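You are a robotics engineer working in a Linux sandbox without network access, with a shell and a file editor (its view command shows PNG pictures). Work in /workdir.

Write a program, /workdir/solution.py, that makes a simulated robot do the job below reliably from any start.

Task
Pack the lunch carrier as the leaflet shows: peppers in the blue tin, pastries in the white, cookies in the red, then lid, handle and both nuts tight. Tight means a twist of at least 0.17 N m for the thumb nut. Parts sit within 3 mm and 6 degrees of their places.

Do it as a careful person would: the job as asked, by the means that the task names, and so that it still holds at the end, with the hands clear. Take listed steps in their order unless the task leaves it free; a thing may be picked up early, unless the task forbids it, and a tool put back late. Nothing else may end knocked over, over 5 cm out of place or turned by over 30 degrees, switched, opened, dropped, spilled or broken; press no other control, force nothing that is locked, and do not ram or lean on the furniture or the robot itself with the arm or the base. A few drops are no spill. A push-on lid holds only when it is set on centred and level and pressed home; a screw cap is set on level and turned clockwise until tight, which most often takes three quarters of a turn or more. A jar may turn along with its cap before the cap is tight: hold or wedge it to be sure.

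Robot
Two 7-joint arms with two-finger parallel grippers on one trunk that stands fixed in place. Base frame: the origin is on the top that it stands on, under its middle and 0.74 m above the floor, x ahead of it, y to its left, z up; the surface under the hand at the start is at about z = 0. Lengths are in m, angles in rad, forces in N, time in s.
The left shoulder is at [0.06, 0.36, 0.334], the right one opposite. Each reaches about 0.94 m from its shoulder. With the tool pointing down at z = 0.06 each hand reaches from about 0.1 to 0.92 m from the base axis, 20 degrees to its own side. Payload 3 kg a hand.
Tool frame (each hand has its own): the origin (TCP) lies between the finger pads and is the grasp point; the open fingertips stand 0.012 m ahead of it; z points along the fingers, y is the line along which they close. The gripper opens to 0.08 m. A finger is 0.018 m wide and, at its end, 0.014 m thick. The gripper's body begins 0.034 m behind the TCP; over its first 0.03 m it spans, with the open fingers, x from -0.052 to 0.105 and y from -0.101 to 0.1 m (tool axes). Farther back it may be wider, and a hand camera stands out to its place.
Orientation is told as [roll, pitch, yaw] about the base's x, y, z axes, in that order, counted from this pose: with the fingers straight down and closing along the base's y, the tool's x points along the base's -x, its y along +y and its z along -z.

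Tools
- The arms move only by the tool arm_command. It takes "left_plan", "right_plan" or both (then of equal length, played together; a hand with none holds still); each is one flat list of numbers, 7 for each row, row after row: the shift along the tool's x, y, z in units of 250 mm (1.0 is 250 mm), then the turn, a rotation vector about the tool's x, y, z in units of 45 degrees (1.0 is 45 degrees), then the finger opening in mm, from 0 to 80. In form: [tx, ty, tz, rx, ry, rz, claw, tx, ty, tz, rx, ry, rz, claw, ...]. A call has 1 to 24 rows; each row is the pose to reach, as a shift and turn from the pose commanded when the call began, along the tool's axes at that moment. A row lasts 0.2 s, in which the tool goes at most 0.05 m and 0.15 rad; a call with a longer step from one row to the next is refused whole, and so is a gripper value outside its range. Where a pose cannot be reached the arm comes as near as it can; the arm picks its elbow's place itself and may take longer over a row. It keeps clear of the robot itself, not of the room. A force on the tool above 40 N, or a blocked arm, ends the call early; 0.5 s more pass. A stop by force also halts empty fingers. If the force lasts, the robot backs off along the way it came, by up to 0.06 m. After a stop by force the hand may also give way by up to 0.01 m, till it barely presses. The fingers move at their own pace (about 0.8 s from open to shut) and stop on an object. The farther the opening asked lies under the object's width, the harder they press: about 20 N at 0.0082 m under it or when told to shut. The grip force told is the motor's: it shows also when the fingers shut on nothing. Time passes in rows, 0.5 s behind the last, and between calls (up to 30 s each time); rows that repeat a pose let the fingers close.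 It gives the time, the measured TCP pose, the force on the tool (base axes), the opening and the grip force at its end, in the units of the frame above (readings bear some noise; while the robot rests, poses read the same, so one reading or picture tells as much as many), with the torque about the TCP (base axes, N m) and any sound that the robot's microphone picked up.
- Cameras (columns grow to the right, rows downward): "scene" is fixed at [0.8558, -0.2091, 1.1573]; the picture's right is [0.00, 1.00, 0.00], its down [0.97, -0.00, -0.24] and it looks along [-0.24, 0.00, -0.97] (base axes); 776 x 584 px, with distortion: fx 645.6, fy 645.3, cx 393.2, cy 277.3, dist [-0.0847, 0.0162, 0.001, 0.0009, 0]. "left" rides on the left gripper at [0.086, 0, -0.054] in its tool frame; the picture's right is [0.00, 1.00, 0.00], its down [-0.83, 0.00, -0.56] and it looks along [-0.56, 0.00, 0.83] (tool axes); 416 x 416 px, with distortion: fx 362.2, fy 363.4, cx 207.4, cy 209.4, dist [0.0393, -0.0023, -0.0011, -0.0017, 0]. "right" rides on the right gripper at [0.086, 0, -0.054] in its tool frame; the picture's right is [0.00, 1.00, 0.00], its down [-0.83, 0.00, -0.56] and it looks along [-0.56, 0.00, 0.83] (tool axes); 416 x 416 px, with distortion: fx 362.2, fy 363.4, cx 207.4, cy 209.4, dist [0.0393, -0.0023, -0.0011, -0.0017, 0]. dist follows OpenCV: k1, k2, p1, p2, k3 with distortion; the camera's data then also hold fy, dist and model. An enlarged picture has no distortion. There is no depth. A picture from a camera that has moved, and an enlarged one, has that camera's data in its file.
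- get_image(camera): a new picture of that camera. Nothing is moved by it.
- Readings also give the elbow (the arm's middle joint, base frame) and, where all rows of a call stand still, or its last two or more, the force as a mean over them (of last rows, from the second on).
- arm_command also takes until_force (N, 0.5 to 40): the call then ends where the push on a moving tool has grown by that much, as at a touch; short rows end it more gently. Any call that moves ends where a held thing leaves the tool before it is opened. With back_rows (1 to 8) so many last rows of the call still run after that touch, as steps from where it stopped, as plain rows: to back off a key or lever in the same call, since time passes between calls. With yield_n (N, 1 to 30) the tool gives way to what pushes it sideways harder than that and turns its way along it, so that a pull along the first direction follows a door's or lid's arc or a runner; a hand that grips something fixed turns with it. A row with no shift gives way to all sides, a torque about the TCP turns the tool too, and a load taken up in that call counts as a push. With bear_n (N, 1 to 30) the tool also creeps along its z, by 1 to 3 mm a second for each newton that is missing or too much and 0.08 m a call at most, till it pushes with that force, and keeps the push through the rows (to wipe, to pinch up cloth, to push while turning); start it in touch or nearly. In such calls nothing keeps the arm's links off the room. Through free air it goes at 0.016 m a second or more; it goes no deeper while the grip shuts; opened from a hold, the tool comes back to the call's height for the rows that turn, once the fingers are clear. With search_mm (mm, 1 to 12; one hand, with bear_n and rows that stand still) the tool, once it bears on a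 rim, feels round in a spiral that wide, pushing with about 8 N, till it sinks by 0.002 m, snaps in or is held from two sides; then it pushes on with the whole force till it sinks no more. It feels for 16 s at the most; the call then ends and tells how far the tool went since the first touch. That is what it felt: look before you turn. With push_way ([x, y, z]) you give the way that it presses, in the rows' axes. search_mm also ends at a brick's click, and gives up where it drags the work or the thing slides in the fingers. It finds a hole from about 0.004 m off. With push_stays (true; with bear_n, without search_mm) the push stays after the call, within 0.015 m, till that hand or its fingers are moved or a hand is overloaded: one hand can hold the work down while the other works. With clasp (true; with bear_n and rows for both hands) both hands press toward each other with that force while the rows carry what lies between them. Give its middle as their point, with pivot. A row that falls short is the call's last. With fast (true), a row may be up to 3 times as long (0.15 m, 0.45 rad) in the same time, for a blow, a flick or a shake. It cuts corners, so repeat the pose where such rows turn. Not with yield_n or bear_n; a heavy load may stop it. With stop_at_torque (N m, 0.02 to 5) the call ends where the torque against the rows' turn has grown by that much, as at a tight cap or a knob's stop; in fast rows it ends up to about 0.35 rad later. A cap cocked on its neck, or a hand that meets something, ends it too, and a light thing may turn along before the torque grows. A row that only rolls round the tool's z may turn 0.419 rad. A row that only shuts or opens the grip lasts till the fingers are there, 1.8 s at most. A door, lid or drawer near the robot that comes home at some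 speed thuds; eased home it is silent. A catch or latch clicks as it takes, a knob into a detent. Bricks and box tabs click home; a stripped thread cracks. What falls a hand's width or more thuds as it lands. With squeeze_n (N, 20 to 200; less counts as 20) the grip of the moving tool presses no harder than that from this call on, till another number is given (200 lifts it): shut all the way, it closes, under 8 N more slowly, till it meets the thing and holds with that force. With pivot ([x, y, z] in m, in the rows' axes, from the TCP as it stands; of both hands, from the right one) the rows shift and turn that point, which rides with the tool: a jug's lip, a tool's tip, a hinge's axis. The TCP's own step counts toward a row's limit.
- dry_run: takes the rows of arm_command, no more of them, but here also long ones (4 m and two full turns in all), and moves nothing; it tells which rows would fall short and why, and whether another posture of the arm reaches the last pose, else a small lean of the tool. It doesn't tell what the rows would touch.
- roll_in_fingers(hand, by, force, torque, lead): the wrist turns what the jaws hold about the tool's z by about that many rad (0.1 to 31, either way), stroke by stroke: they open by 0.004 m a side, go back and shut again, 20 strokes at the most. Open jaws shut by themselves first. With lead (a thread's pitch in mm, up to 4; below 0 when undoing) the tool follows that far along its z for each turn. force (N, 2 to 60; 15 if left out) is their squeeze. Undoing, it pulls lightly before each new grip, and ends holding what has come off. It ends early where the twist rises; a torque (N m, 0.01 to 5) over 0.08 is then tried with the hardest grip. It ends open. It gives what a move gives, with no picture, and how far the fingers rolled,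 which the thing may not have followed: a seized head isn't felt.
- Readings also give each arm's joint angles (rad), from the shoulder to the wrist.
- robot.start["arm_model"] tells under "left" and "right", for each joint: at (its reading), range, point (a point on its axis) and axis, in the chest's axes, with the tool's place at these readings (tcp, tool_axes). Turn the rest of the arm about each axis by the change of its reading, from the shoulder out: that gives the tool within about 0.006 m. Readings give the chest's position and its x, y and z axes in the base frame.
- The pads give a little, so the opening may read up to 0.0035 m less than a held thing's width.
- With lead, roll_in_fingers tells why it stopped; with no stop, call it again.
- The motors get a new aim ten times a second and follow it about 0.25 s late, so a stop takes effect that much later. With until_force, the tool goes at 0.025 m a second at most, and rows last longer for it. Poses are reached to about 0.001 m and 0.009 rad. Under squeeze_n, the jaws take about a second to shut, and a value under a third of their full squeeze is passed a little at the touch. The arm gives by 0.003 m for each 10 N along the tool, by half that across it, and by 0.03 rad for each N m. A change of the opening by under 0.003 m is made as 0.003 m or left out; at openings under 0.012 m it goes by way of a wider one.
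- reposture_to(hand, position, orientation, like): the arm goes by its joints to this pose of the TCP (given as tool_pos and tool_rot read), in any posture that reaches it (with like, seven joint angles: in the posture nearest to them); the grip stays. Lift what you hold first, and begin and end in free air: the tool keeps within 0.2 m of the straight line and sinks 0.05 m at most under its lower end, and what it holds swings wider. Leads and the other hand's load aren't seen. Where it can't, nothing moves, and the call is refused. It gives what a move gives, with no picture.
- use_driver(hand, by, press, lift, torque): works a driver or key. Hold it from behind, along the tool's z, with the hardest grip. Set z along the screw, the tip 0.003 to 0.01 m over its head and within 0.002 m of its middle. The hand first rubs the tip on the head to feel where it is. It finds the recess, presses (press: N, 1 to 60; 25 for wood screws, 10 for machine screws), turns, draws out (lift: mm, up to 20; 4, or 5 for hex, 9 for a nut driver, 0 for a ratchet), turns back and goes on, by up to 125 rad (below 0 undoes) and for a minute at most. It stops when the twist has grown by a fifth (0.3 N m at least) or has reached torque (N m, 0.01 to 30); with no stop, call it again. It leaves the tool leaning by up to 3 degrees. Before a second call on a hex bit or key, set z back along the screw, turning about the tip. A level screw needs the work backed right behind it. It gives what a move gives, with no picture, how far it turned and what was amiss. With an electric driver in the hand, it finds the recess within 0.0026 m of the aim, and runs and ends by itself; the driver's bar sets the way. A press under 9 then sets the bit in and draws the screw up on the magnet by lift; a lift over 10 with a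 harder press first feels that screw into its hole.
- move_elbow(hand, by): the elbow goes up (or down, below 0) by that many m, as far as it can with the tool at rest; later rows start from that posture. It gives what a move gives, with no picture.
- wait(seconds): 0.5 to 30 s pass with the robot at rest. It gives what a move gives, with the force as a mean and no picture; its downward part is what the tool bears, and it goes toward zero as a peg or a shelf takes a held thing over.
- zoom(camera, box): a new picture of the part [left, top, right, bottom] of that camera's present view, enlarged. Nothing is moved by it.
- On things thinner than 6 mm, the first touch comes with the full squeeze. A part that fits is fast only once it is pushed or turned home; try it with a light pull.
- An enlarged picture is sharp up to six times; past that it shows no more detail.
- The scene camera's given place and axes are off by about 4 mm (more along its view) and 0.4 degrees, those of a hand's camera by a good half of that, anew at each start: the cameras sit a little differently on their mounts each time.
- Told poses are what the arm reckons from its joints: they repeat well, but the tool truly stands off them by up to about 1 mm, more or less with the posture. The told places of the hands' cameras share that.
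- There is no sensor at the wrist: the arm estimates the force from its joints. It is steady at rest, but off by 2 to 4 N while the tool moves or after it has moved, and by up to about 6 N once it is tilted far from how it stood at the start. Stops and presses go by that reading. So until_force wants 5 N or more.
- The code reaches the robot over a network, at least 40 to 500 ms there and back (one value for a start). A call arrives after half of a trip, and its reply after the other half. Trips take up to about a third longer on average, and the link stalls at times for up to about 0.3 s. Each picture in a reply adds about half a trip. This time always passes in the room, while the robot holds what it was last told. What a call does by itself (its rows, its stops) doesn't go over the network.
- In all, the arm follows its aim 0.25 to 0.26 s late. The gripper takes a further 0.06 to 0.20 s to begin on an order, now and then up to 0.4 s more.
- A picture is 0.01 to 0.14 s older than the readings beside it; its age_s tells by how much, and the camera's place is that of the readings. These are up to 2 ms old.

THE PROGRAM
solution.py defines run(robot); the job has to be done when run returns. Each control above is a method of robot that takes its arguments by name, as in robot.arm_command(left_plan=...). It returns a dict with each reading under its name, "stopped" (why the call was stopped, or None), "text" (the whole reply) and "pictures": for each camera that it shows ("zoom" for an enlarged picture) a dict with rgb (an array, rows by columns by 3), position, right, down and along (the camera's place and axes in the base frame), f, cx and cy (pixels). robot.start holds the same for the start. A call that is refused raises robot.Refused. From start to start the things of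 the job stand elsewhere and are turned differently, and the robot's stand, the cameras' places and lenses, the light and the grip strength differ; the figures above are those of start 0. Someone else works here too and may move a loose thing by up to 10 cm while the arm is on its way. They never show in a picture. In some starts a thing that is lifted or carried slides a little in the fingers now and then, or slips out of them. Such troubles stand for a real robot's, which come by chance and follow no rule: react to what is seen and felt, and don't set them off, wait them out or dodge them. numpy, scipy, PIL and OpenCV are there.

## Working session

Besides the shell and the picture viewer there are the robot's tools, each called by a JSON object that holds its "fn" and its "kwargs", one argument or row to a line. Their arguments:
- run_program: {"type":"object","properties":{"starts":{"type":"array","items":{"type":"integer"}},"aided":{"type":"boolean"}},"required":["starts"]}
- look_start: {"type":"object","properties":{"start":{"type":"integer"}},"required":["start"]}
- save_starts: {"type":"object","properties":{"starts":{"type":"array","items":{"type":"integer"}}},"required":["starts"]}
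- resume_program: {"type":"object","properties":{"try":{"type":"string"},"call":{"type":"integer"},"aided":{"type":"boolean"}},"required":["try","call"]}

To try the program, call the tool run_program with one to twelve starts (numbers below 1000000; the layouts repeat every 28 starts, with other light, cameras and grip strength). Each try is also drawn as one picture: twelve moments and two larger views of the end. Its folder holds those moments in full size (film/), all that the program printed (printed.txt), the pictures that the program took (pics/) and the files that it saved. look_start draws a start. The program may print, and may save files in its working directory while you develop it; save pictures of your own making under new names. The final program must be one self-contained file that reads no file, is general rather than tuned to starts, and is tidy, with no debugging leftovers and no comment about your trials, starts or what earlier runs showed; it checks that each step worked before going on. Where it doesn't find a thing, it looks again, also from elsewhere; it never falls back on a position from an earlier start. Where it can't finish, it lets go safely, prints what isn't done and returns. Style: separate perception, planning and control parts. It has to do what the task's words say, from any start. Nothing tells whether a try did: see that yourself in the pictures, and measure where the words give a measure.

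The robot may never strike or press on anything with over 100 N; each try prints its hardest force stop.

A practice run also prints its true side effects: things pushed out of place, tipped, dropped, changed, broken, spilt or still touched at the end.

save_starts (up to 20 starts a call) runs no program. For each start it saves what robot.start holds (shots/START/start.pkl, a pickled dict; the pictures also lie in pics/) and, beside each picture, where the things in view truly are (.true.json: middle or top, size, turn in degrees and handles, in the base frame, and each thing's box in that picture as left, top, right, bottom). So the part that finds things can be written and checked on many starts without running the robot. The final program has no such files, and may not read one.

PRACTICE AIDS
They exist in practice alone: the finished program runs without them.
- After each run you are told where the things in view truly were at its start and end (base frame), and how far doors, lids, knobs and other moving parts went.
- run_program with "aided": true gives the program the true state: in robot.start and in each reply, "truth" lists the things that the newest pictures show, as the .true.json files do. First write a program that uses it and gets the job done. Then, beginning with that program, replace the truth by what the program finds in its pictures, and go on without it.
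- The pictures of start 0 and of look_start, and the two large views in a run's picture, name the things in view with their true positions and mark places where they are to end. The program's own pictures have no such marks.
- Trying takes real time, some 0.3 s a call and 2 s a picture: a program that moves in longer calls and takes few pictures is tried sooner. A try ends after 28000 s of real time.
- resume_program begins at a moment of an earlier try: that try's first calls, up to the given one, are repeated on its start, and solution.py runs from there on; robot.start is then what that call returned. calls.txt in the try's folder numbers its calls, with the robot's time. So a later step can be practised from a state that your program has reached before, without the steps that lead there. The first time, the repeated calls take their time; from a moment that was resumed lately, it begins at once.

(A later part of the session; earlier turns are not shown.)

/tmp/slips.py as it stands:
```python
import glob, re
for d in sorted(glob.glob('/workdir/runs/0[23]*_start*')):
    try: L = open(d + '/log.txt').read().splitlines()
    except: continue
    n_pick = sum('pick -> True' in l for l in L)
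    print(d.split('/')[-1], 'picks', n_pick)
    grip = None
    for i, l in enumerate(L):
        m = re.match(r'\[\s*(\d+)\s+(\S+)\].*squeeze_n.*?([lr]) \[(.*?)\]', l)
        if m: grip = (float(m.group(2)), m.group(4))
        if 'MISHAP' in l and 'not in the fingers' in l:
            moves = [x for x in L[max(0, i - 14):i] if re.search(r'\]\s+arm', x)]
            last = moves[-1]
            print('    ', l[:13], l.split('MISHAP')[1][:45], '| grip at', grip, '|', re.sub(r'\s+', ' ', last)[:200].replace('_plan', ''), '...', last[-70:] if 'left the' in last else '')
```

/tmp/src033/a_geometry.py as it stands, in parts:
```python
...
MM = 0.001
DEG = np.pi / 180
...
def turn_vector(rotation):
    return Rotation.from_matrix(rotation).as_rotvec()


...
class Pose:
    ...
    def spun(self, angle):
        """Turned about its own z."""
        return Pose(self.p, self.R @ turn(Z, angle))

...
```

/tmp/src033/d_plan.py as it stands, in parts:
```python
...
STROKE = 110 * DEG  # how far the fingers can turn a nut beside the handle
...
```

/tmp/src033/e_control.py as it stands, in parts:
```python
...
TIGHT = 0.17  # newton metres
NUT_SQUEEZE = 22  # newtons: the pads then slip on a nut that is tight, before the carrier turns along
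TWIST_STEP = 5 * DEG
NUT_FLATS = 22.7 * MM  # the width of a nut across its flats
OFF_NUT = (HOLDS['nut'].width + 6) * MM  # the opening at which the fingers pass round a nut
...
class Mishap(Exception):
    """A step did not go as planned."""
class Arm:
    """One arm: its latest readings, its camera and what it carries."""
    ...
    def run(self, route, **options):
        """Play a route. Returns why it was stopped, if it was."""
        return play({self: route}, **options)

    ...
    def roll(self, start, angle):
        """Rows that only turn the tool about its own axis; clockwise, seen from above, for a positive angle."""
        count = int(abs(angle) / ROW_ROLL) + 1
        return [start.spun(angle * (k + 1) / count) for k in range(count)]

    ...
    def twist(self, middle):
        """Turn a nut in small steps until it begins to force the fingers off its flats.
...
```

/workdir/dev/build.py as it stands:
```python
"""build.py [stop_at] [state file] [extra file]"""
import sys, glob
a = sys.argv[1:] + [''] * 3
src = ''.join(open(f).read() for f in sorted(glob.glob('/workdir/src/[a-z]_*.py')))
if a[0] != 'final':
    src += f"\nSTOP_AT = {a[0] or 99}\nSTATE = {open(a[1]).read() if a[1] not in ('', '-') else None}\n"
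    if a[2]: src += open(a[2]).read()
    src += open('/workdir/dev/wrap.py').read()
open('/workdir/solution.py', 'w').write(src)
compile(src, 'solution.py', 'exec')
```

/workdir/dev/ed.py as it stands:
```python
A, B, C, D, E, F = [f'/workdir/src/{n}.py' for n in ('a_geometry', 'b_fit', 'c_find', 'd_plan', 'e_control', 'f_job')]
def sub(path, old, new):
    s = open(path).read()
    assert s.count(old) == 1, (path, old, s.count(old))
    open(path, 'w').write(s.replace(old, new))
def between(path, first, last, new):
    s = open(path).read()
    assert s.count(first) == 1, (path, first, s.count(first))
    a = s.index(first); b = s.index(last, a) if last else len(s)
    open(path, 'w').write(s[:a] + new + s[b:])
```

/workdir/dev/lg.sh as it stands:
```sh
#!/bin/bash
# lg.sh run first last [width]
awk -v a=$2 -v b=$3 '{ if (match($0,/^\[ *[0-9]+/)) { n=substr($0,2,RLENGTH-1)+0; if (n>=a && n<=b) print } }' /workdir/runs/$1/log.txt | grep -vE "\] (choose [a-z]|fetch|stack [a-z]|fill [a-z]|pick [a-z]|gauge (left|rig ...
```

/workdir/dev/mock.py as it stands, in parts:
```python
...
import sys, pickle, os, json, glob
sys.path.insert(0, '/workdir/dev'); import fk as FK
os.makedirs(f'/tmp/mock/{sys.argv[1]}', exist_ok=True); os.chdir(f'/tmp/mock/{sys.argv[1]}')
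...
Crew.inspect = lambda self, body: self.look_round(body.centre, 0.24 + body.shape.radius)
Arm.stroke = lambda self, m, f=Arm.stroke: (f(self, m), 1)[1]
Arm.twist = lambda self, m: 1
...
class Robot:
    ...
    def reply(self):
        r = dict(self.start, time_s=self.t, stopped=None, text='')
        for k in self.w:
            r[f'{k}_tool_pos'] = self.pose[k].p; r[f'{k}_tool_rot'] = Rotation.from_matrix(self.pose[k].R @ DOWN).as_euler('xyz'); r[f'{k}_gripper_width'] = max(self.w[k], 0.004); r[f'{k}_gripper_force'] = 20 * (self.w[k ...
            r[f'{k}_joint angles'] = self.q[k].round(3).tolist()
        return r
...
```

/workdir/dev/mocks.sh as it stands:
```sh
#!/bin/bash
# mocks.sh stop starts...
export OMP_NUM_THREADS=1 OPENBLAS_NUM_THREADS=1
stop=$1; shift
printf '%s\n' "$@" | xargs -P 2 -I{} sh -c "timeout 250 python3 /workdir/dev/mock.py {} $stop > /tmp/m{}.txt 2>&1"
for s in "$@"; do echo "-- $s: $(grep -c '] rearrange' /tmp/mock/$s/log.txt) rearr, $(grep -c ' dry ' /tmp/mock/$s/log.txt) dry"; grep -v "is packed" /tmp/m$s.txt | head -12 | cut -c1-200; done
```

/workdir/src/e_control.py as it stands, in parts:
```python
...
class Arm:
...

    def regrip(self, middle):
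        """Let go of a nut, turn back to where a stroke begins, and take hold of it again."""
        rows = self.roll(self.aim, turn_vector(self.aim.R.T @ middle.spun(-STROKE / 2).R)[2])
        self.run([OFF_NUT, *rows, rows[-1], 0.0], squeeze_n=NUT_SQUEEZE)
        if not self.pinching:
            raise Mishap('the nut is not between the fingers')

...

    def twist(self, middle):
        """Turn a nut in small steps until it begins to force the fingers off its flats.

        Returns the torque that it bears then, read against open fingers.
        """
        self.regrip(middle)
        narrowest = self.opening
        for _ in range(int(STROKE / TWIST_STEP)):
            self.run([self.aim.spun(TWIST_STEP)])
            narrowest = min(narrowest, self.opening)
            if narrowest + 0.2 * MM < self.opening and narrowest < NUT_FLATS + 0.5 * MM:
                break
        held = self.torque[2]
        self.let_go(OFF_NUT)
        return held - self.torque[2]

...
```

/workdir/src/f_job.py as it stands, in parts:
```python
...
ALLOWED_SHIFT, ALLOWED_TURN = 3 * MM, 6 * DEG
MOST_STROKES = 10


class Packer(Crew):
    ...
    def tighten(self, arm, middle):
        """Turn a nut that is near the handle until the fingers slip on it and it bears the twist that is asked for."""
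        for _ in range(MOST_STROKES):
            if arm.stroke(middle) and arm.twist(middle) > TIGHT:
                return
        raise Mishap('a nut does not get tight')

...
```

```bash
cd /workdir; bash dev/lg.sh 033_start51 313 409 210 | grep -vE "^(food|tin mat|leaflet|pepper|pastry|cookie|nut|lid|red|blue|white)" | head -90
```

```text
[ 313 522.5] fit065 check | lid p=[ 528.58 -185.73 121.58] yaw=-1.7 tilt=0.1 q=0.87 d=[-0.07 0.1 -0.42] r=[0.09 0.05 0. ] | red tin p=[ 528.66 -185.49 92.2 ] yaw=-1.7 tilt=0.0 q=0.75 d=[ 0.01 0.36 -0. ] r=[ 0. 
[ 313 522.5] confirm -> rel [ 0. 0. 29.8] want (0, 0, 29.799999999999997) error 0.0 mm 0.0 deg cpu 1.3
[ 313 522.5] done packing a lid
[ 313 522.5] ===== 15 packing a handle
[ 314 526.9] arm {R: 10} r [ 396.6 -413.3 363.8] h60.2 F[ 0. 2.3 -0.3] Tz-0.1 w38.8/0.0 
[ 316 526.9] choose -> left pick [415.19 6.12 44.2 ] h-86 lean 0 release [ 528.67 -185.49 184.2 ] h-2 lean 0 gripcost 0.0 cpu 0.3
[ 317 529.7] arm {L: 10} l [414.9 5.5 89. ] h-85.5 F[-0.5 2.4 -1.3] Tz-0.1 w29.0/0.2 
[ 318 529.7] fit066 pick | handle p=[415.78 7. 8. ] yaw=94.4 tilt=0.0 q=0.69 d=[0.59 0.88 0. ] r=[-0. 0. -0.1] slips [[-0.0, -0.0, -1.7]] 
[ 319 532.4] arm {L: 3, U: 6.0} l [416.3 6.5 44.2] h-85.4 F[ 0.9 1.2 -0.9] Tz-0.03 w29.0/0.1 
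[ 320 533.6] arm {L: 1, sq: 200} l [416.3 6.4 44.3] h-85.4 F[ 1.2 1.2 -0.9] Tz-0.01 w15.4/22.1 
[ 321 534.9] arm {L: 2} l [415.6 6.2 68.7] h-85.4 F[-1.6 3.7 -2. ] Tz-0.25 w0.0/17.9 stopped in row 2 (left hand): the held thing left the tool; 
[ 322 535.8] arm {L: 1} l [416.1 6.6 69.1] h-85.4 F[-1.6 3.6 -1.3] Tz-0.05 w0.0/17.7 
[ 323 535.8] fit067 holds | handle p=[416.01 7.83 34.46] yaw=95.4 tilt=0.3 q=0.20 d=[0.07 0.62 1.66] r=[-0.08 0.14 1.05] slips [[-0.5, -0.2, -0.4]] paint 1.00 cpu 0.3
[ 324 537.8] wai {seconds: 1.0} l [416. 6.5 69. ] h-85.5 F[-1.4 3.6 -1.1] Tz-0.05 w0.0/17.1 
[ 324 537.8] MISHAP in pick the handle is not in the fingers
[ 324 537.8] take_stock
[ 325 537.8] fit068 holds | handle p=[415.92 7.99 34.4 ] yaw=95.4 tilt=0.3 q=0.20 d=[0.08 0.81 1.69] r=[0.21 0.15 1.12] slips [[-0.6, -0.2, -0.4]] paint 0.92 cpu 0.2
[ 326 539.7] wai {seconds: 1.0} l [416. 6.5 69. ] h-85.5 F[-1.5 3.6 -1.1] Tz-0.04 w0.0/16.9 
[ 327 540.7] arm {L: 1} l [416. 6.5 69. ] h-85.5 F[-1.4 3.5 -1.2] Tz-0.05 w3.8/0.0 
[ 328 542.2] arm {L: 4} l [416. 7. 216.5] h-85.4 F[-1.1 1.5 -1. ] Tz-0.32 w3.8/0.1 
[ 328 542.2] survey
[ 329 545.5] arm {L: 13, R: 13} l [399. 149.8 462.2] h-0.2 F[-1.5 4.1 -1.2] Tz-0.21 w3.8/0.1 r [ 308. -419.6 485.8] h0.0 F[-0.5 1.1 1.1] Tz-0.01 w38.8/0.1 
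[ 332 547.7] arm {L: 6, R: 6} l [561.1 250.9 356.9] h-0.1 F[-1.6 2.4 -0.6] Tz-0.11 w3.8/0.2 r [ 521.3 -279.3 426. ] h-0.1 F[-1.3 0.2 0.7] Tz0.01 w38.8/0.1 
[ 335 550.5] arm {L: 6, R: 6} l [561. 30.8 356.9] h0.1 F[-0.7 2.9 -1.6] Tz-0.12 w3.8/0.1 r [ 540.2 -520.1 426. ] h0.0 F[-0.6 0.4 3.1] Tz0.29 w38.8/0.1 
[ 337 550.5] survey -> 
[ 337 550.5] inspect handle
[ 338 563.3] arm {L: 10} l [347.1 88.4 226.6] h-60.0 F[1.3 2.2 0.6] Tz-0.07 w3.8/0.1 
[ 340 566.4] arm {L: 12} l [469.9 67.3 225.9] h-140.3 F[ 0.1 3.5 -0.6] Tz-0.08 w3.8/0.1 
[ 341 566.4] fit069 locate | handle p=[409.74 5.99 19.68] yaw=-84.7 tilt=94.2 q=0.55 d=[0. 0. 0.] r=[0. 0. 0.] slips [[-0.3, -0.0, -0.1], [0.2, -0.1, -0.0]] handle at [395.44 4.59 17.38] lodges False cpu 26
[ 341 566.4] inspect -> handle p=[409.74 5.99 19.68] yaw=-84.7 tilt=94.2 q=0.55 cpu 26.0
[ 341 566.4] choose -> none cpu 1.1
[ 341 566.4] rearrange handle
[ 341 566.4] choose -> none cpu 1.4
[ 343 566.4] choose -> left pick [383.78 3.35 24.27] h-174 lean 2 release [470.81 43.09 23.35] h-174 lean 2 gripcost 3.875 cpu 6.6
[ 344 598.5] arm {L: 6} l [382.9 2.4 68.7] h-174.3 F[-0.2 2.7 -1.1] Tz-0.05 w79.8/0.0 
[ 345 598.5] fit070 pick | handle p=[411.65 6.11 17.58] yaw=-84.6 tilt=89.7 q=0.46 d=[ 1.87 0.13 -1.01] r=[-0.61 4.44 -0.04] slips [[0.0, -0.0, -0.9]] 
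[ 346 601.2] arm {L: 4, U: 6.0} l [386.5 3.3 24.1] h-174.2 F[ 1.4 3.1 -1.9] Tz-0.08 w79.8/0.1 
[ 347 602.9] arm {L: 1, sq: 200} l [386.4 3.4 24. ] h-174.2 F[ 1.3 3.2 -1.4] Tz-0.05 w71.4/21.9 
[ 348 604.2] arm {L: 2} l [386.2 3.6 49.3] h-174.2 F[ 0.4 3.1 -2.3] Tz-0.31 w49.3/0.1 stopped in row 2 (left hand): the held thing left the tool; 
[ 349 604.9] arm {L: 1} l [386.3 3.5 49.3] h-174.2 F[ 0.5 3.1 -2.4] Tz-0.33 w0.0/17.3 
[ 350 604.9] fit071 holds | handle p=[414.47 6.48 41.73] yaw=-84.3 tilt=84.2 q=0.32 d=[2.98 0.36 0.2 ] r=[-0.23 5.61 0.51] slips [[-0.7, -0.3, -0.0]] paint 0.80 cpu 0.2
[ 351 606.9] wai {seconds: 1.0} l [386.3 3.5 49.3] h-174.2 F[ 0.4 3.3 -2.3] Tz-0.33 w0.0/17.1 
[ 351 606.9] MISHAP in pick the handle is not in the fingers
[ 351 606.9] take_stock
[ 352 606.9] fit072 holds | handle p=[414.42 6.46 41.69] yaw=-84.3 tilt=84.2 q=0.32 d=[2.93 0.34 0.14] r=[-0.22 5.55 0.51] slips [[-0.7, -0.3, -0.0]] paint 0.78 cpu 0.2
[ 353 608.8] wai {seconds: 1.0} l [386.3 3.5 49.3] h-174.2 F[ 0.5 3.1 -2.5] Tz-0.33 w0.0/17.1 
[ 354 610.0] arm {L: 1} l [386.3 3.5 49.3] h-174.2 F[ 0.6 3. -2.5] Tz-0.32 w3.8/0.0 
[ 355 611.4] arm {L: 4} l [385.7 4. 217.2] h-174.2 F[1.2 0.5 0.1] Tz-0.35 w3.8/0.2 
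[ 355 611.4] survey
[ 356 616.9] arm {L: 24, R: 24} l [398.3 150.4 462.1] h0.0 F[ 0.5 2.2 -2. ] Tz-0.24 w3.8/0.1 r [ 307.9 -420.4 484.7] h0.0 F[0.2 1.2 1. ] Tz0.19 w38.8/0.1 
[ 357 617.9] elbow right [-0.53 -0.83 0.2 2.35 0.07 1.81 -0.39] 
[ 360 620.0] arm {L: 6, R: 6} l [560.3 249.8 356.5] h-0.1 F[-1.1 3.5 -0.4] Tz-0.16 w3.8/0.1 r [ 520.8 -279.1 426.8] h-0.2 F[-1.2 1.4 1.5] Tz0.25 w38.8/0.0 
[ 363 622.8] arm {L: 6, R: 6} l [560.2 30. 355.7] h0.0 F[-1.3 4.8 -2.2] Tz0.0 w3.8/0.0 r [ 541.2 -518.6 425.9] h-0.1 F[-1.9 1.2 3.3] Tz0.1 w38.8/0.0 
[ 365 622.8] survey -> 
[ 365 622.8] inspect handle
[ 366 635.6] arm {L: 10} l [352.3 89.5 227. ] h-59.8 F[0.4 3.2 1.1] Tz-0.16 w3.8/0.0 
[ 368 638.8] arm {L: 12} l [475.4 66.8 225.8] h-140.1 F[2. 3.8 1. ] Tz-0.23 w3.8/0.1 
[ 369 638.8] fit073 locate | handle p=[415.7 6.51 18.6 ] yaw=-83.7 tilt=94.0 q=0.56 d=[0. 0. 0.] r=[0. 0. 0.] slips [[-0.0, 0.1, -0.0], [0.0, -0.2, 0.0]] handle at [401.14 5.08 17.28] lodges False cpu 25
[ 369 638.8] inspect -> handle p=[415.7 6.51 18.6 ] yaw=-83.7 tilt=94.0 q=0.56 cpu 25.5
[ 369 638.8] choose -> none cpu 1.2
[ 369 638.8] rearrange handle
[ 369 638.8] choose -> none cpu 1.4
[ 371 638.8] choose -> left pick [389.9 3.43 26.06] h-173 lean 34 release [432.62 30.18 26.11] h-143 lean 34 gripcost 8.675 cpu 5.5
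[ 372 671.1] arm {L: 7} l [389.6 3.5 71.5] h-173.4 F[-0.3 3.1 -0.9] Tz0.0 w80.1/0.0 
[ 373 671.1] fit074 pick | handle p=[415.41 6.54 18.31] yaw=-83.7 tilt=93.4 q=0.68 d=[-0.31 0.1 -0.13] r=[-0.31 0.62 -0.31] slips [[0.0, 0.0, -0.1]] 
[ 374 673.9] arm {L: 3, U: 6.0} l [389.2 3.8 26.3] h-173.1 F[-2.4 3.4 1. ] Tz0.07 w80.1/0.0 
[ 375 675.5] arm {L: 1, sq: 200} l [389.2 3.8 26.3] h-173.1 F[-2.3 3.3 1.2] Tz0.07 w71.4/21.9 
[ 376 676.5] arm {L: 2} l [389.6 4. 50.7] h-173.1 F[-1. 2.4 -1.8] Tz-0.22 w71.4/21.7 
[ 377 676.5] fit075 holds | handle p=[415.79 6.84 43.67] yaw=-84.2 tilt=93.8 q=0.82 d=[ 0. -0.01 0.85] r=[ 0.09 -0.45 -0.46] slips [[-0.0, 0.0, -0.2]] paint 0.65 cpu 0.2
[ 377 676.5] pick -> True cpu 0.6
[ 377 676.5] set_down left 
[ 378 678.6] arm {L: 4} l [432.4 30.3 50.7] h-142.6 F[-0.6 1.8 -0.8] Tz-0.3 w71.4/21.5 
[ 379 680.1] arm {L: 2, U: 6.0} l [431.9 29.8 26.3] h-142.3 F[-1. 2.7 -1. ] Tz0.0 w71.4/21.5 
[ 380 681.1] arm {L: 1} l [431.9 29.7 26.2] h-142.3 F[-0.9 2.4 -0.5] Tz-0.01 w80.1/0.0 
[ 381 682.0] arm {L: 1} l [431.8 29.9 66.8] h-142.2 F[-1. 1.1 -1. ] Tz-0.27 w80.1/0.0 
[ 381 682.0] inspect handle
[ 382 684.1] arm {L: 6} l [526.4 85.6 227.1] h-149.9 F[ 0.2 4.8 -1.1] Tz-0.14 w80.1/0.0 
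[ 384 687.3] arm {L: 12} l [504.3 -37.4 226.8] h129.9 F[0.9 3.1 0.4] Tz-0.21 w80.1/0.1 
[ 385 687.3] fit076 locate | handle p=[452.99 45.63 18.36] yaw=-53.0 tilt=93.2 q=0.69 d=[0. 0. 0.] r=[0. 0. 0.] slips [[-0.1, -0.5, 0.6], [0.1, 0.5, 0.3]] handle at [442.22 37.4 17.66] lodges False cpu 4
[ 385 687.3] inspect -> handle p=[452.99 45.63 18.36] yaw=-53.0 tilt=93.2 q=0.69 cpu 4.1
[ 386 697.6] arm {L: 24} l [486.9 342.4 320.2] h-67.4 F[ 0.5 1. -1.5] Tz-0.06 w80.1/0.1 
[ 387 700.2] arm {L: 10} l [480.2 500.4 359.9] h0.0 F[ 1.1 1.7 -1.7] Tz-0.2 w80.1/0.1 
[ 389 700.2] choose -> right pick [428.89 27.2 23.69] h-143 lean 9 release [ 528.79 -192.8 178. ] h88 lean 84 gripcost 1.75 cpu 1.3
[ 390 706.7] arm {R: 24} r [445.9 -64.8 144.8] h-179.0 F[1.2 2. 0.1] Tz-0.07 w79.8/0.0 
[ 391 708.5] arm {R: 6} r [427.9 27.3 68.7] h-142.6 F[ 0.8 2. -1.3] Tz0.09 w79.8/0.1 
[ 392 709.7] elbow right [ 0.35 0.46 0.38 2.33 -0.65 0.27 -2.49] 
[ 393 709.7] fit077 pick | handle p=[454.74 45.11 17.25] yaw=-52.1 tilt=87.3 q=0.55 d=[ 1.72 -0.5 0.32] r=[-4.43 4.05 -0.15] slips [[-0.0, -0.0, -1.6]] 
[ 394 712.4] arm {R: 4, U: 6.0} r [430.9 27.2 26.4] h-142.7 F[-1.8 0.9 1. ] Tz0.11 w79.8/0.1 
[ 395 714.3] arm {R: 1, sq: 200} r [430.9 27.2 26.5] h-142.7 F[-1.6 0.9 0.9] Tz0.1 w71.1/21.5 
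[ 396 715.2] arm {R: 2} r [430.6 26.6 51.2] h-142.7 F[-0.3 2.3 -0.8] Tz0.14 w71.1/22.1 
```

```bash
cd /workdir; python3 /tmp/slips.py | cut -c1-200 | head -32 | grep -v "picks 0"; bash dev/lg.sh 033_start51 397 409 260 | head -30
```

```text
020_start26 picks 2
022_start0 picks 20
022_start10 picks 19
022_start13 picks 8
022_start22 picks 8
025_start11 picks 19
     [ 437  958.9]  in pick the cookie is not in the fingers | grip at (956.6, '473.3  50.6  24.7') | [ 436 958.9] arm {'left': 1} l [473.5 50.8 49.6] h-119.9 F[-0.6 -0.1 1.3] Tz-0.12 w36.7/0.2  ... 
025_start13 picks 15
025_start14 picks 19
025_start22 picks 12
027_start13 picks 17
027_start17 picks 18
027_start22 picks 18
027_start27 picks 18
028_start16 picks 21
     [  35   82.7]  in stack the blue tin is not in the fingers | grip at (77.7, ' 530.  -457.4   59.7') | [ 33 80.7] arm {'right': 14, 'left': 14} l [455.4 334.5 360.2] h-31.6 F[ 0.2 -1.9 -2.4] Tz0.1
     [ 236  436.4]  in pick the red tin is not in the fingers | grip at (433.5, ' 364.3 -369.    41.4') | [ 234 434.4] arm {'right': 2} r [ 364.1 -369. 66.4] h101.5 F[-0.2 0. -2.3] Tz-0.01 w0.0/30.6  
     [ 261  479.3]  in stack the red tin is not in the fingers | grip at (474.2, ' 324.6 -396.7   32.7') | [ 259 477.3] arm {'right': 24} r [ 338.6 -360.7 84.1] h-46.8 F[ 0.4 1. -0.7] Tz0.02 w0.0/32.2
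     [ 363  635.8]  in fill the cookie is not in the fingers | grip at (633.1, '433.3 243.3  24.3') | [ 362 635.8] arm {'left': 14} l [446.3 125.9 93.1] h-58.8 F[-0.1 1.3 -1.5] Tz0.03 w35.8/0.0 stoppe
028_start18 picks 5
[ 397 715.2] fit078 holds | handle p=[454.7 44.7 44.68] yaw=-51.6 tilt=90.2 q=0.60 d=[0.35 0.06 2.03] r=[ 1.7 -2.32 0.48] slips [[-0.5, 0.5, -0.5]] paint 1.00 cpu 0.3
[ 397 715.2] pick -> True cpu 0.7
[ 398 721.6] arm {R: 22, L: 22} l [397.2 42.2 362.3] h-60.2 F[ 1.6 2. -2.7] Tz-0.27 w80.1/0.0 r [ 529. -191.3 209.8] h83.1 F[ 2.8 3. -0.9] Tz0.32 w71.1/22.0 
[ 400 724.3] arm {L: 9} l [660. 41.5 363.4] h-120.3 F[-0.2 2.8 -1.9] Tz-0.3 w80.1/0.1 
[ 401 724.3] fit079 gauge | handle p=[ 529.29 -183.15 181. ] yaw=177.0 tilt=2.6 q=0.65 d=[0.01 2.58 1.52] r=[-2.47 0.2 -0.75] | frame p=[ 529.09 -184.59 -0. ] yaw=-1.6 tilt=0.0 q=0.66 d=[ 0.03 1.22 -0. ] r=[-0. 0. 0.62] slips [[0.3, -0.5, 0.3], [0.1, -0.3, 0.4
[ 401 724.3] gauge -> load in tool [28.05 0.25 10.2 ] nominal [29.1 -0. 10.1] rot [ 0.58 5.2 -0.27] cpu 2.2
[ 402 728.2] arm {R: 2, U: 6.0} r [ 529.2 -194.1 183.2] h65.0 F[1.8 2.3 0.7] Tz0.2 w71.1/22.3 
[ 403 728.2] fit080 holds | handle p=[ 529. -184.41 155.5 ] yaw=178.1 tilt=1.0 q=0.01 d=[-0.05 0.17 0.53] r=[-0.71 -0.48 -0.1 ] slips [[0.2, -0.0, -0.1]] paint 0.00 cpu 0.3
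[ 404 730.1] arm {R: 1, U: 12.0} r [ 529.6 -194.3 176.3] h65.8 F[1.5 1.3 1.2] Tz0.16 w71.1/22.4 l changed by as much as was asked; 
[ 405 731.1] arm {R: 1} r [ 529.6 -194.3 176.3] h65.2 F[1.3 1.6 1.3] Tz0.16 w80.1/0.1 
[ 406 733.2] arm {R: 4} r [ 530.1 -194.9 316.3] h65.5 F[0.1 0.5 0.6] Tz0.02 w80.1/0.0 
[ 408 735.9] arm {L: 9} l [397. 42.2 363.4] h-59.9 F[-0.9 2.4 -1.5] Tz-0.23 w80.1/0.1 
[ 409 735.9] fit081 check | handle p=[ 529.69 -183.7 148.14] yaw=-1.8 tilt=0.1 q=0.70 d=[0.6 0.85 0.14] r=[ 0.14 -0.02 -0.13] | frame p=[ 529.17 -183.82 -0. ] yaw=-1.6 tilt=0.0 q=0.63 d=[0.08 0.78 0. ] r=[0. 0. 0.07] slips [[-0.4, -0.5, -0.3], [0.4, 0.3, -0.2]
[ 409 735.9] confirm -> rel [ -0. 0. 148.] want (0, 0, 148.0) error 0.0 mm 0.0 deg cpu 3.4
[ 409 735.9] done packing a handle
[ 409 735.9] ===== 16 packing a nut
```

```bash
cd /workdir; bash dev/lg.sh 033_start51 432 657 200 | grep -vE "^(food|tin mat|leaflet|pepper|pastry|cookie|nut|lid|red|blue|white)" | sed -E 's/ F\[[^]]*\]//; s/arm //' | awk '{ if ($0 ~ /fit|twist|=====|MISHAP|choose|STALL/) print; else { n++; printf "%s %s %s %s | ", $2, $(NF-2), $(NF-1), $NF; if (n%6==0) print "" } }' | cut -c1-260 | head -90
```

```text
[ 432 767.5] fit086 check | nut p=[ 459.98 -184.16 157.78] yaw=-2.2 tilt=2.0 q=0.83 d=[ 0.96 -1.25 -0.23] r=[-1.96 -0.41 0. ] | frame p=[ 529.64 -186.93 0. ] yaw=-2.3 tilt=0.0 q=0.62 d=[ 0.72 -1.59 0.
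432 deg cpu 2.5 | 432 packing a nut | [ 432 767.5] ===== 17 packing a nut
432 767.5] inspect nut | 433 h79.9 Tz-0.04 w37.4/0.2 | 435 h-0.3 Tz-0.08 w37.4/0.0 | [ 436 777.1] fit087 locate | nut p=[609.58 265.73 6.75] yaw=-0.5 tilt=39.5 q=0.72 d=[0. 0. 0.] r=[0. 0. 0.] slips [[0.0, -0.0, 0.1], [-0.0, -0.0, -0.1]] nut at [609.72 269.95 
436 q=0.72 cpu 1.4 | 
[ 438 777.1] choose -> left pick [609.64 275.59 18.71] h89 lean 39 release [ 599.59 -189.74 173.5 ] h-2 lean 0 gripcost 0.0 cpu 0.3
439 h89.6 Tz-0.23 w37.4/0.1 | [ 440 782.5] fit088 pick | nut p=[609.02 265.83 6.93] yaw=89.2 tilt=38.8 q=0.83 d=[-0.57 0.05 0.23] r=[ 0.64 -0.23 -0.2 ] slips [[0.0, -0.0, -0.3]] 
441 h89.4 Tz-0.1 w37.4/0.1 | 442 h89.4 Tz-0.1 w23.8/21.6 | 443 h89.4 Tz-0.21 w23.8/22.2 | [ 444 788.1] fit089 holds | nut p=[608.52 266.09 32.83] yaw=89.2 tilt=38.9 q=0.88 d=[-0.02 0.16 1.2 ] r=[-0.05 0.04 -0.03] slips [[0.1, -0.0, -0.3]] paint 1.00 cpu 0.1
444 True cpu 0.5 | 445 h-2.0 Tz-0.11 w23.8/21.7 | 
448 h130.0 Tz0.05 w80.1/0.1 | [ 449 795.5] fit090 gauge | nut p=[ 599.1 -188.64 178.97] yaw=-2.7 tilt=0.6 q=0.84 d=[ 0.38 0.08 -0.35] r=[-0.4 -0.28 -0. ] | frame p=[ 529.47 -185.12 -0. ] yaw=-1.5 tilt=0.0 q=0.62 d=[-0.17 1.81 0. ]
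449 0.26] cpu 2.0 | 450 h-1.4 Tz0.1 w23.4/21.8 | [ 451 799.1] fit091 holds | nut p=[ 599.19 -186.66 160.69] yaw=-1.7 tilt=1.6 q=0.80 d=[0.2 0.06 0.32] r=[ 0.19 -1.7 0. ] slips [[-0.1, -0.3, -0.1]] paint 1.00 cpu 0.1
452 as was asked; | 453 h-1.4 Tz-0.04 w37.8/0.0 | 454 h-1.4 Tz-0.2 w37.8/0.1 | 
456 h70.0 Tz0.06 w80.1/0.1 | [ 457 806.0] fit092 check | nut p=[ 599.51 -188.49 157.75] yaw=-1.5 tilt=1.7 q=0.80 d=[ 0.05 -1.37 -0.25] r=[-1.68 -0.15 0. ] | frame p=[ 529.56 -186.3 0. ] yaw=-2.0 tilt=0.0 q=0.64 d=[ 0.1 -1.17 0. ]
457 deg cpu 2.7 | 457 packing a nut | [ 457 806.0] ===== 18 running the second nut down
457 457 806.0] screw | [ 459 806.0] choose -> left pick [ 599.52 -188.76 173.5 ] h-2 lean 0 release [ 599.52 -188.76 167.3 ] h-2 lean 0 gripcost 0.0 cpu 0.4
460 h-1.9 Tz-0.05 w37.8/0.0 | [ 462 810.1] fit093 reach_nut | nut p=[ 599.46 -186.87 158.04] yaw=-2.0 tilt=0.0 q=0.82 d=[-0.06 1.9 0.04] r=[-0. 0. 0.] slips [[0.0, -0.3, -0.1], [-0.0, -0.1, 0.1]] paint 1.00 cpu 0.4
463 h-1.9 Tz-0.07 w37.8/0.0 | 
464 h52.9 Tz0.04 w23.8/22.7 | 465 h-57.3 Tz-0.03 w22.7/22.5 | 466 h52.8 Tz-0.14 w24.5/22.2 | 467 h-57.1 Tz-0.13 w24.5/22.3 | 468 h53.2 Tz-0.15 w22.7/21.6 | 469 h-57.2 Tz-0.03 w22.7/22.2 | 
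470 h53.3 Tz-0.1 w24.5/21.4 | 471 h-57.0 Tz-0.07 w24.5/22.3 | 472 h53.1 Tz-0.02 w22.7/22.6 | 473 h-57.0 Tz-0.18 w22.7/21.9 | 474 h53.2 Tz-0.28 w24.5/22.0 | 475 h-57.2 Tz-0.17 w24.5/21.4 | 
476 h52.9 Tz-0.15 w22.7/22.5 | 477 h-57.1 Tz-0.16 w22.7/22.2 | 478 h53.0 Tz-0.06 w24.5/21.9 | 479 h-57.0 Tz-0.13 w24.1/21.8 | 480 h52.8 Tz-0.13 w22.7/22.6 | 481 h-57.0 Tz-0.21 w22.7/22.1 | 
482 h53.2 Tz-0.17 w24.1/21.9 | 483 h-57.0 Tz-0.19 w24.1/21.5 | 484 h52.9 Tz-0.15 w22.7/22.5 | 485 h-57.0 Tz-0.19 w22.7/22.2 | 486 h53.2 Tz-0.05 w24.1/21.9 | 487 h-57.1 Tz-0.19 w24.1/22.0 | 
488 h53.1 Tz-0.19 w22.7/21.8 | 489 h-57.1 Tz-0.07 w22.7/22.0 | 490 h53.0 Tz-0.15 w24.1/21.1 | 491 h-56.9 Tz-0.14 w24.1/22.1 | 492 h52.9 Tz-0.21 w22.7/22.7 | 493 h-57.2 Tz-0.2 w22.7/22.5 | 
494 h52.9 Tz-0.13 w24.1/22.2 | 495 h-57.0 Tz-0.07 w24.1/22.3 | 496 h53.0 Tz-0.07 w22.7/22.5 | 497 h-56.8 Tz-0.2 w22.7/21.8 | 498 h53.2 Tz-0.09 w24.1/22.3 | 499 h-57.0 Tz-0.2 w24.1/22.1 | 
500 h-56.9 Tz-0.18 w30.1/0.1 | 501 h-57.0 Tz-0.08 w30.1/0.1 | 503 h129.9 Tz0.13 w80.1/0.1 | [ 504 901.0] fit094 check | nut p=[ 600.2 -188.3 152.38] yaw=-2.0 tilt=1.9 q=0.83 d=[0.63 0.66 0.57] r=[-1.86 -0.39 -0. ] | frame p=[ 530.21 -185.85 0. ] yaw=-2.1 tilt=
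504 second nut down | [ 504 901.0] ===== 19 tightening the first nut
504 504 901.0] screw | [ 506 901.0] choose -> left pick [ 460.26 -183.31 173.5 ] h-152 lean 0 release [ 460.26 -183.31 167.3 ] h178 lean 0 gripcost 0.0 cpu 0.3
507 h177.8 Tz-0.08 w37.1/0.0 | 
508 -0.19 0.96 -2.13] | [ 510 910.1] fit095 reach_nut | nut p=[ 459.52 -181.99 158.29] yaw=-2.1 tilt=0.0 q=0.84 d=[-0.74 1.32 0.29] r=[-0. -0. 0.] slips [[0.1, 0.2, 0.2], [0.1, -0.5, -0.2]] paint 1.00 cpu 0.5
511 h178.0 Tz0.05 w37.1/0.0 | 512 h-127.0 Tz-0.12 w22.7/21.9 | 513 h122.7 Tz-0.21 w22.7/22.1 | 514 h-127.0 Tz-0.09 w24.5/22.1 | 515 h123.2 Tz-0.2 w24.5/22.1 | 
516 h-127.0 Tz-0.15 w22.7/22.0 | 517 h122.4 Tz-0.13 w22.7/21.5 | 518 h-126.9 Tz-0.08 w24.5/22.0 | 519 h122.9 Tz-0.12 w24.5/22.3 | 520 h-127.0 Tz-0.01 w22.7/21.6 | 521 h123.0 Tz-0.01 w22.7/22.0 | 
522 h-126.9 Tz-0.07 w24.5/21.9 | 523 h122.7 Tz-0.13 w24.5/22.1 | 524 h-127.2 Tz-0.13 w22.7/21.9 | 525 h123.1 Tz0.02 w22.7/22.0 | 526 h-127.1 Tz-0.03 w24.1/22.4 | 527 h123.0 Tz-0.09 w24.1/21.6 | 
528 h-127.2 Tz-0.15 w22.7/22.2 | 529 h123.0 Tz-0.12 w22.7/22.3 | 530 h-127.1 Tz-0.14 w24.1/22.0 | 531 h123.0 Tz-0.23 w24.1/22.0 | 532 h-127.1 Tz-0.08 w22.7/21.5 | 533 h122.8 Tz-0.1 w22.7/22.0 | 
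534 h-126.8 Tz-0.02 w24.1/21.9 | 535 h122.7 Tz-0.18 w24.1/22.5 | 536 h-127.0 Tz-0.08 w22.7/21.8 | 537 h122.7 Tz-0.17 w22.7/22.1 | 538 h-127.1 Tz-0.16 w24.1/21.8 | 539 h122.6 Tz-0.1 w24.1/22.0 | 
540 h-127.0 Tz-0.22 w22.7/21.7 | 541 h122.8 Tz-0.13 w22.7/22.2 | 542 h-127.1 Tz-0.22 w24.1/22.2 | 543 h123.0 Tz-0.08 w24.1/22.0 | 544 h-127.0 Tz-0.08 w22.7/22.4 | 545 h123.2 Tz-0.11 w22.7/22.1 | 
546 h-127.2 Tz0.03 w24.1/21.8 | 547 h122.6 Tz-0.22 w24.1/22.0 | 548 h-126.6 Tz-0.13 w22.7/22.3 | 549 h122.8 Tz-0.13 w22.7/21.7 | 549 1007.7] tighten left | 550 h-126.9 Tz-0.09 w24.1/22.2 | 
551 h122.7 Tz-0.22 w22.7/21.9 | [ 551 1012.7] twist 
552 h-126.7 Tz-0.16 w24.1/21.9 | 553 h-131.8 Tz-0.07 w24.1/21.9 | 554 h-137.1 Tz-0.13 w23.8/21.5 | 555 h-142.1 Tz-0.43 w23.1/22.1 | 556 h-146.5 Tz-0.17 w22.7/22.3 | 
557 h-151.8 Tz0.0 w22.7/21.3 | 558 h-156.9 Tz-0.1 w22.7/22.0 | 559 h-161.7 Tz-0.1 w22.7/21.8 | 560 h-166.6 Tz-0.09 w22.7/22.5 | 561 h-171.5 Tz0.03 w22.7/21.8 | 562 h-176.5 Tz-0.01 w22.7/22.2 | 
563 h178.6 Tz0.13 w22.7/22.2 | 564 h173.7 Tz-0.04 w22.7/21.9 | 565 h168.5 Tz0.01 w22.7/22.2 | 566 h163.6 Tz0.0 w22.7/21.7 | 567 h158.7 Tz-0.01 w23.4/22.0 | 568 h158.1 Tz-0.04 w30.4/0.1 | 
[ 568 1032.0] twist -> 0.03 cpu 0.1
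569 h-127.2 Tz0.09 w24.1/22.5 | 570 h122.1 Tz-0.15 w23.8/22.3 | 571 h-127.3 Tz-0.03 w24.1/22.3 | 572 h122.8 Tz-0.15 w23.8/21.4 | 573 h-126.9 Tz0.07 w23.8/21.6 | 574 h122.6 Tz-0.22 w24.1/22.1 | 
575 h-126.9 Tz-0.06 w23.8/22.2 | 576 h122.6 Tz-0.21 w24.1/22.3 | 577 h-126.6 Tz-0.01 w23.8/22.4 | 578 h122.7 Tz-0.14 w24.1/21.9 | 579 h-126.5 Tz-0.04 w23.8/22.0 | 580 h122.9 Tz-0.15 w24.1/21.6 | 
581 h-127.0 Tz0.02 w23.8/22.2 | 582 h122.6 Tz-0.09 w24.1/21.7 | 583 h-126.9 Tz-0.01 w23.8/22.0 | 584 h122.8 Tz-0.13 w24.1/22.4 | 585 h-126.6 Tz0.13 w23.8/21.9 | 586 h122.7 Tz0.0 w19.2/21.9 | 
[ 586 1072.4] twist 
587 h-126.3 Tz-0.18 w4.2/21.9 | 588 h-131.8 Tz-0.14 w4.2/22.0 | [ 589 1076.3] STALL left want [ 461.7 -182.2 168.2] h-131 gap 5.7801384066473815 0.8772551345853481 [ 0.8 0.57 0.16 1.71 -0.12 0.88 -1.29] [-0.38 0.53 0.34 1.25 0.15 1.69 -2.33] every row is in re
590 h-136.6 Tz-0.1 w4.2/22.2 | 591 h-141.6 Tz-0.22 w4.2/21.8 | 592 h-146.7 Tz-0.03 w4.2/22.0 | 593 h-151.6 Tz-0.18 w4.2/21.9 | 
594 h-156.7 Tz-0.1 w4.2/22.2 | 595 h-161.5 Tz0.0 w4.2/21.5 | 596 h-166.6 Tz-0.05 w4.2/22.1 | 597 h-171.4 Tz-0.06 w4.2/22.1 | 598 h-176.7 Tz0.04 w4.2/21.9 | 599 h178.6 Tz-0.06 w3.8/21.8 | 
600 h173.5 Tz-0.15 w4.2/21.8 | 601 h173.7 Tz-0.09 w31.1/0.1 | [ 601 1086.6] twist -> -0.06 cpu 0.1
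[ 601 1086.6] MISHAP in tighten a nut does not get tight
601 601 1086.6] take_stock | 602 h173.2 Tz-0.12 w31.1/0.1 | 602 602 1087.6] survey | 603 0.2] Tz0.07 w80.1/0.0 | 
604 0.02 1.81 -0.31] | 605 h0.2 Tz-0.17 w31.1/0.1 | 608 0.7] Tz0.39 w80.1/0.0 | 611 1.6] Tz0.35 w80.1/0.0 | 613 1101.0] survey -> | 613 613 1101.0] screw | 
[ 615 1101.0] choose -> left pick [ 422.97 -177.81 167.99] h-171 lean 0 release [ 423.63 -179.18 167.3 ] h174 lean 0 gripcost 0.0 cpu 0.3
616 -1.2] Tz-0.01 w80.1/0.0 | 617 h174.0 Tz-0.04 w38.1/0.0 | [ 619 1114.0] fit096 reach_nut | nut p=[ 423.24 -178.42 152.04] yaw=-5.8 tilt=0.0 q=0.83 d=[ 0.27 -0.6 -0.45] r=[-0. 0. 0.] slips [[0.1, 0.4, 0.4], [-0.2, -0.2, -0.3]] paint 1.00 cpu 0.4
620 h174.1 Tz-0.01 w38.1/0.0 | 620 1116.9] tighten left | 621 h-130.5 Tz-0.1 w24.1/21.8 | 622 h119.4 Tz-0.04 w23.1/21.7 | 
[ 622 1121.5] twist 
623 h-131.0 Tz-0.09 w24.1/21.7 | 624 h-135.7 Tz-0.07 w23.8/21.7 | 625 h-141.0 Tz-0.39 w23.1/21.7 | 626 h-145.6 Tz-0.21 w22.7/22.3 | 627 h-150.3 Tz0.2 w23.1/21.9 | 628 h-150.9 Tz0.02 w31.1/0.0 | 
[ 628 1129.4] twist -> 0.18 cpu 0.0
629 h-150.9 Tz0.03 w31.1/0.2 | 630 h-150.9 Tz-0.05 w31.1/0.0 | 632 h120.2 Tz0.17 w80.1/0.0 | [ 633 1133.8] fit097 check | nut p=[ 423.95 -179.17 152.08] yaw=-5.8 tilt=1.6 q=0.84 d=[0.29 0.18 0.28] r=[-1.58 -0.32 0. ] | frame p=[ 493.4 -186.76 0. ] yaw=-6.4 til
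633 the first nut | [ 633 1133.8] ===== 20 tightening the second nut
633 633 1133.8] screw | 634 h59.8 Tz0.03 w80.1/0.1 | 
[ 635 1139.1] choose -> left pick [ 562.97 -194.55 167.3 ] h174 lean 0 release [ 562.97 -194.55 167.3 ] h174 lean 0 gripcost 0.0 cpu 0.5
636 h173.4 Tz-0.11 w38.1/0.1 | 637 -0.19 1.13 -2.33] | [ 639 1141.9] fit098 reach_nut | nut p=[ 563.08 -192.97 152.85] yaw=-6.4 tilt=0.0 q=0.78 d=[0.11 1.58 1.05] r=[-0. 0. 0.] slips [[-0.2, -0.3, -0.8], [0.2, -0.0, 0.6]] paint 1.00 cpu 0.5
640 h173.6 Tz0.0 w38.1/0.1 | 641 h-131.0 Tz0.12 w22.7/22.0 | 642 h118.8 Tz-0.03 w22.7/21.7 | 642 1149.8] tighten left | 
643 h-131.1 Tz0.0 w24.1/21.8 | 644 h118.5 Tz-0.01 w22.7/21.6 | [ 644 1154.4] twist 
645 h-131.3 Tz-0.01 w24.1/22.3 | 646 h-136.5 Tz-0.16 w24.1/22.0 | 647 h-141.3 Tz-0.24 w23.4/22.1 | 648 h-146.5 Tz-0.24 w22.7/21.9 | 
649 h-151.1 Tz0.11 w22.7/22.1 | 650 h-156.1 Tz0.02 w23.1/22.3 | 651 h-156.2 Tz-0.18 w30.1/0.2 | [ 651 1162.5] twist -> 0.20 cpu 0.0
652 h-156.2 Tz-0.18 w30.1/0.1 | 653 h-156.2 Tz-0.2 w30.1/0.0 | 655 h119.9 Tz0.28 w80.1/0.1 | 
[ 656 1166.8] fit099 check | nut p=[ 563.59 -193.53 152.42] yaw=-6.4 tilt=1.6 q=0.82 d=[0.59 1.18 0.62] r=[-1.53 -0.27 0. ] | frame p=[ 494. -186.73 0. ] yaw=-5.9 tilt=0.0 q=0.67 d=[0.61 0.03 0. ] r=[
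656 the second nut | 656 656 1166.8] retire | 657 -0.7] Tz0.22 w80.1/0.1 | 657 657 1174.8] end | 
```

```bash
cd /workdir; cat > /tmp/e4.py <<'EOF'
import sys; sys.path.insert(0, '/workdir/dev')
from ed import *
between(E, "    def regrip(self, middle):", "    def twist(self, middle):", '''    def work_nut(self, route, **options):
        """Play a route that must leave a nut between the fingers."""
        if self.run(route, **options) or not self.pinching or self.opening < NUT_FLATS - MM:
            raise Mishap('the nut is not between the fingers')

    def regrip(self, middle):
        """Let go of a nut, turn back to where a stroke begins, and take hold of it again."""
        rows = self.roll(self.aim, turn_vector(self.aim.R.T @ middle.spun(-STROKE / 2).R)[2])
        self.work_nut([OFF_NUT, *rows, rows[-1], 0.0], squeeze_n=NUT_SQUEEZE)

    def stroke(self, middle, legs=(STROKE,)):
        """Take a new hold of a nut and turn it clockwise.

        Returns whether it was felt to slip: its flats and corners then change the opening from one leg to the next.
        """
        self.regrip(middle)
        openings = [self.opening]
        for leg in legs:
            self.work_nut(self.roll(self.aim, leg))
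            openings.append(self.opening)
        return np.ptp(openings) > 0.2 * MM

''')
sub(E, "            self.run([self.aim.spun(TWIST_STEP)])\n", "            self.work_nut([self.aim.spun(TWIST_STEP)])\n")
sub(F, "if arm.stroke(middle) and arm.twist(middle) > TIGHT:", "if arm.stroke(middle, (STROKE - LAST_LEG, LAST_LEG)) and arm.twist(middle) > TIGHT:")
sub(F, "MOST_STROKES = 10\n", "MOST_STROKES = 8\nLAST_LEG = 30 * DEG  # of a tightening stroke, so that the nut's width is felt at three different turns of its flats\n")
sub('/workdir/dev/mock.py', "Arm.stroke = lambda self, m, f=Arm.stroke: (f(self, m), 1)[1]", "Arm.stroke = lambda self, m, *a, f=Arm.stroke: (f(self, m, *a), 1)[1]")
sub('/workdir/dev/mock.py', "max(self.w[k], 0.004)", "(self.w[k] or 0.0227)")
EOF
python3 /tmp/e4.py; grep -h -E "stopped" runs/030_*/log.txt runs/029_*/log.txt runs/033_start51/log.txt | grep -E "w2[234]\.[0-9]/2" | grep -v until_force | cut -c1-250 | head; timeout 300 bash dev/mocks.sh 99 20 8 2>&1 | tail
```

```text
-- 20: 0 rearr, 0 dry
[479 631] end
start 20 cpu 27 {'elbow': 17.0, 'hinge': 0.51, 'link': 0.043, 'hand': 1.0, 'repost': 1.0}
-- 8: 4 rearr, 0 dry
[98] LINK right -13 [ 0.89  0.97 -0.78  1.83 -0.26  0.91 -1.  ] [ 0.65 -0.38  0.06]
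[535 688] end
start 8 cpu 56 {'elbow': 17.0, 'hinge': 0.6, 'link': -0.013, 'hand': 1.0, 'repost': 0.0}
```

```bash
cd /workdir; awk '$2>=84 && $2<=104' /tmp/mock/8/log.txt | sed -E 's/ F\[[^]]*\] Tz[0-9.-]+//g; s/ +/ /g' | cut -c1-210; awk '$1>=94 && $1<=99' /tmp/mock/8/joints.txt; python3 -c "
import pickle; d=pickle.load(open('v/det8.pkl','rb')); print(d['carrier'])"
```

```text
[ 84 125.1] arm {'right_plan': 7} r [ 684.92 -162.72 181.97] h110.0 w21.0/0 
[ 86 128.0] arm {'right_plan': 12} r [726.33 -91.01 181.97] h-170.0 w21.0/0 
[ 87 128.0] inspect -> pepper p=[665.34 -82.14 14.54] yaw=-97.3 tilt=77.4 q=0.80 cpu 0.6
[ 87 128.0] choose pepper 
[ 87 128.0] choose -> none cpu 1.1
[ 87 128.0] rearrange pepper
[ 87 128.0] choose pepper 
[ 89 128.0] choose -> right pick [ 662.49 -105.48 19.8 ] h83 lean 33 release [ 651.4 -323.66 32.09] h113 lean 44 gripcost 0.0 cpu 4.2
[ 89 128.0] pick pepper 
[ 90 131.9] arm {'right_plan': 17} r [ 662.49 -105.48 64.8 ] h83.0 w52.0/0 
[ 91 131.9] fit016 pick | pepper p=[665.39 -81.69 17.78] yaw=-97.3 tilt=86.0 q=0.90 d=[0. 0. 0.16] r=[ 8.56 -1.05 0. ] slips [[0.0, 0.0, 0.0]] 
[ 91 131.9] pick -> False cpu 0.2
[ 91 131.9] choose pepper 
[ 91 131.9] choose -> none cpu 1.2
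[ 91 131.9] rearrange pepper
[ 91 131.9] choose pepper 
[ 93 131.9] choose -> right pick [ 662.48 -105.55 19.46] h83 lean 34 release [ 650.61 -376.26 32.09] h83 lean 52 gripcost 0.0 cpu 5.9
[ 93 131.9] pick pepper 
[ 94 131.9] fit017 pick | pepper p=[665.39 -81.69 17.78] yaw=-97.3 tilt=86.0 q=0.90 d=[0. 0. 0.] r=[0. 0. 0.] slips [[0.0, 0.0, 0.0]] 
[ 95 134.9] arm {'right_plan': 3, 'until_force': 6.0} r [ 662.48 -105.55 19.46] h83.0 w52.0/0 
[ 96 135.6] arm {'right_plan': 1, 'squeeze_n': 20} r [ 662.48 -105.55 19.46] h83.0 w35.0/0 
[ 97 136.5] arm {'right_plan': 2} r [ 662.48 -105.55 44.46] h83.0 w35.0/0 
[ 98 136.5] fit018 holds | pepper p=[665.39 -81.69 42.78] yaw=-97.3 tilt=86.0 q=0.90 d=[0. 0. 0.] r=[0. 0. 0.] slips [[0.0, 0.0, 0.0]] paint 1.00 cpu 0.0
[ 98 136.5] pick -> True cpu 0.1
[ 98 136.5] set_down right 
[ 99 139.4] arm {'right_plan': 12} r [ 650.61 -376.26 57.09] h83.0 w35.0/0 
[ 100 140.6] elbow right [ 0.72 0.87 -0.6 1.82 -0.48 0.97 -0.86] 
[ 101 141.8] elbow right [ 0.49 0.79 -0.34 1.8 -0.71 1.06 -0.73] 
[ 102 143.6] arm {'right_plan': 2, 'until_force': 6.0} r [ 650.61 -376.26 33.09] h83.0 w35.0/0 
[ 103 144.3] arm {'right_plan': 1} r [ 650.61 -376.26 33.09] h83.0 w52.0/0 
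[ 104 145.0] arm {'right_plan': 1} r [ 650.61 -376.26 73.09] h83.0 w52.0/0 
[ 104 145.0] choose pepper 
94 [0.279, -0.565, 0.212, 2.61, 0.614, 0.894, -1.268] [0.123, 0.685, 0.242, 1.893, 0.887, 0.493, -1.932]
95 [0.279, -0.565, 0.212, 2.61, 0.614, 0.894, -1.268] [0.103, 0.795, 0.27, 1.843, 0.926, 0.445, -2.012]
96 [0.279, -0.565, 0.212, 2.61, 0.614, 0.894, -1.268] [0.103, 0.795, 0.27, 1.843, 0.926, 0.445, -2.012]
97 [0.279, -0.565, 0.212, 2.61, 0.614, 0.894, -1.268] [0.108, 0.735, 0.26, 1.872, 0.912, 0.471, -1.977]
98 [0.279, -0.565, 0.212, 2.61, 0.614, 0.894, -1.268] [0.108, 0.735, 0.26, 1.872, 0.912, 0.471, -1.977]
99 [0.279, -0.565, 0.212, 2.61, 0.614, 0.894, -1.268] [0.887, 0.972, -0.781, 1.834, -0.262, 0.914, -0.999]
[('frame', array([ 0.45063071, -0.14154194,  0.        ]), array([[ 0.99921411, -0.03963781,  0.        ],
       [ 0.03963781,  0.99921411,  0.        ],
       [ 0.        ,  0.        ,  1.        ]]))]
```

```bash
cd /workdir; python3 dev/build.py 99; rm -rf /tmp/src034; cp -r src /tmp/src034
```

```text
(no output)
```

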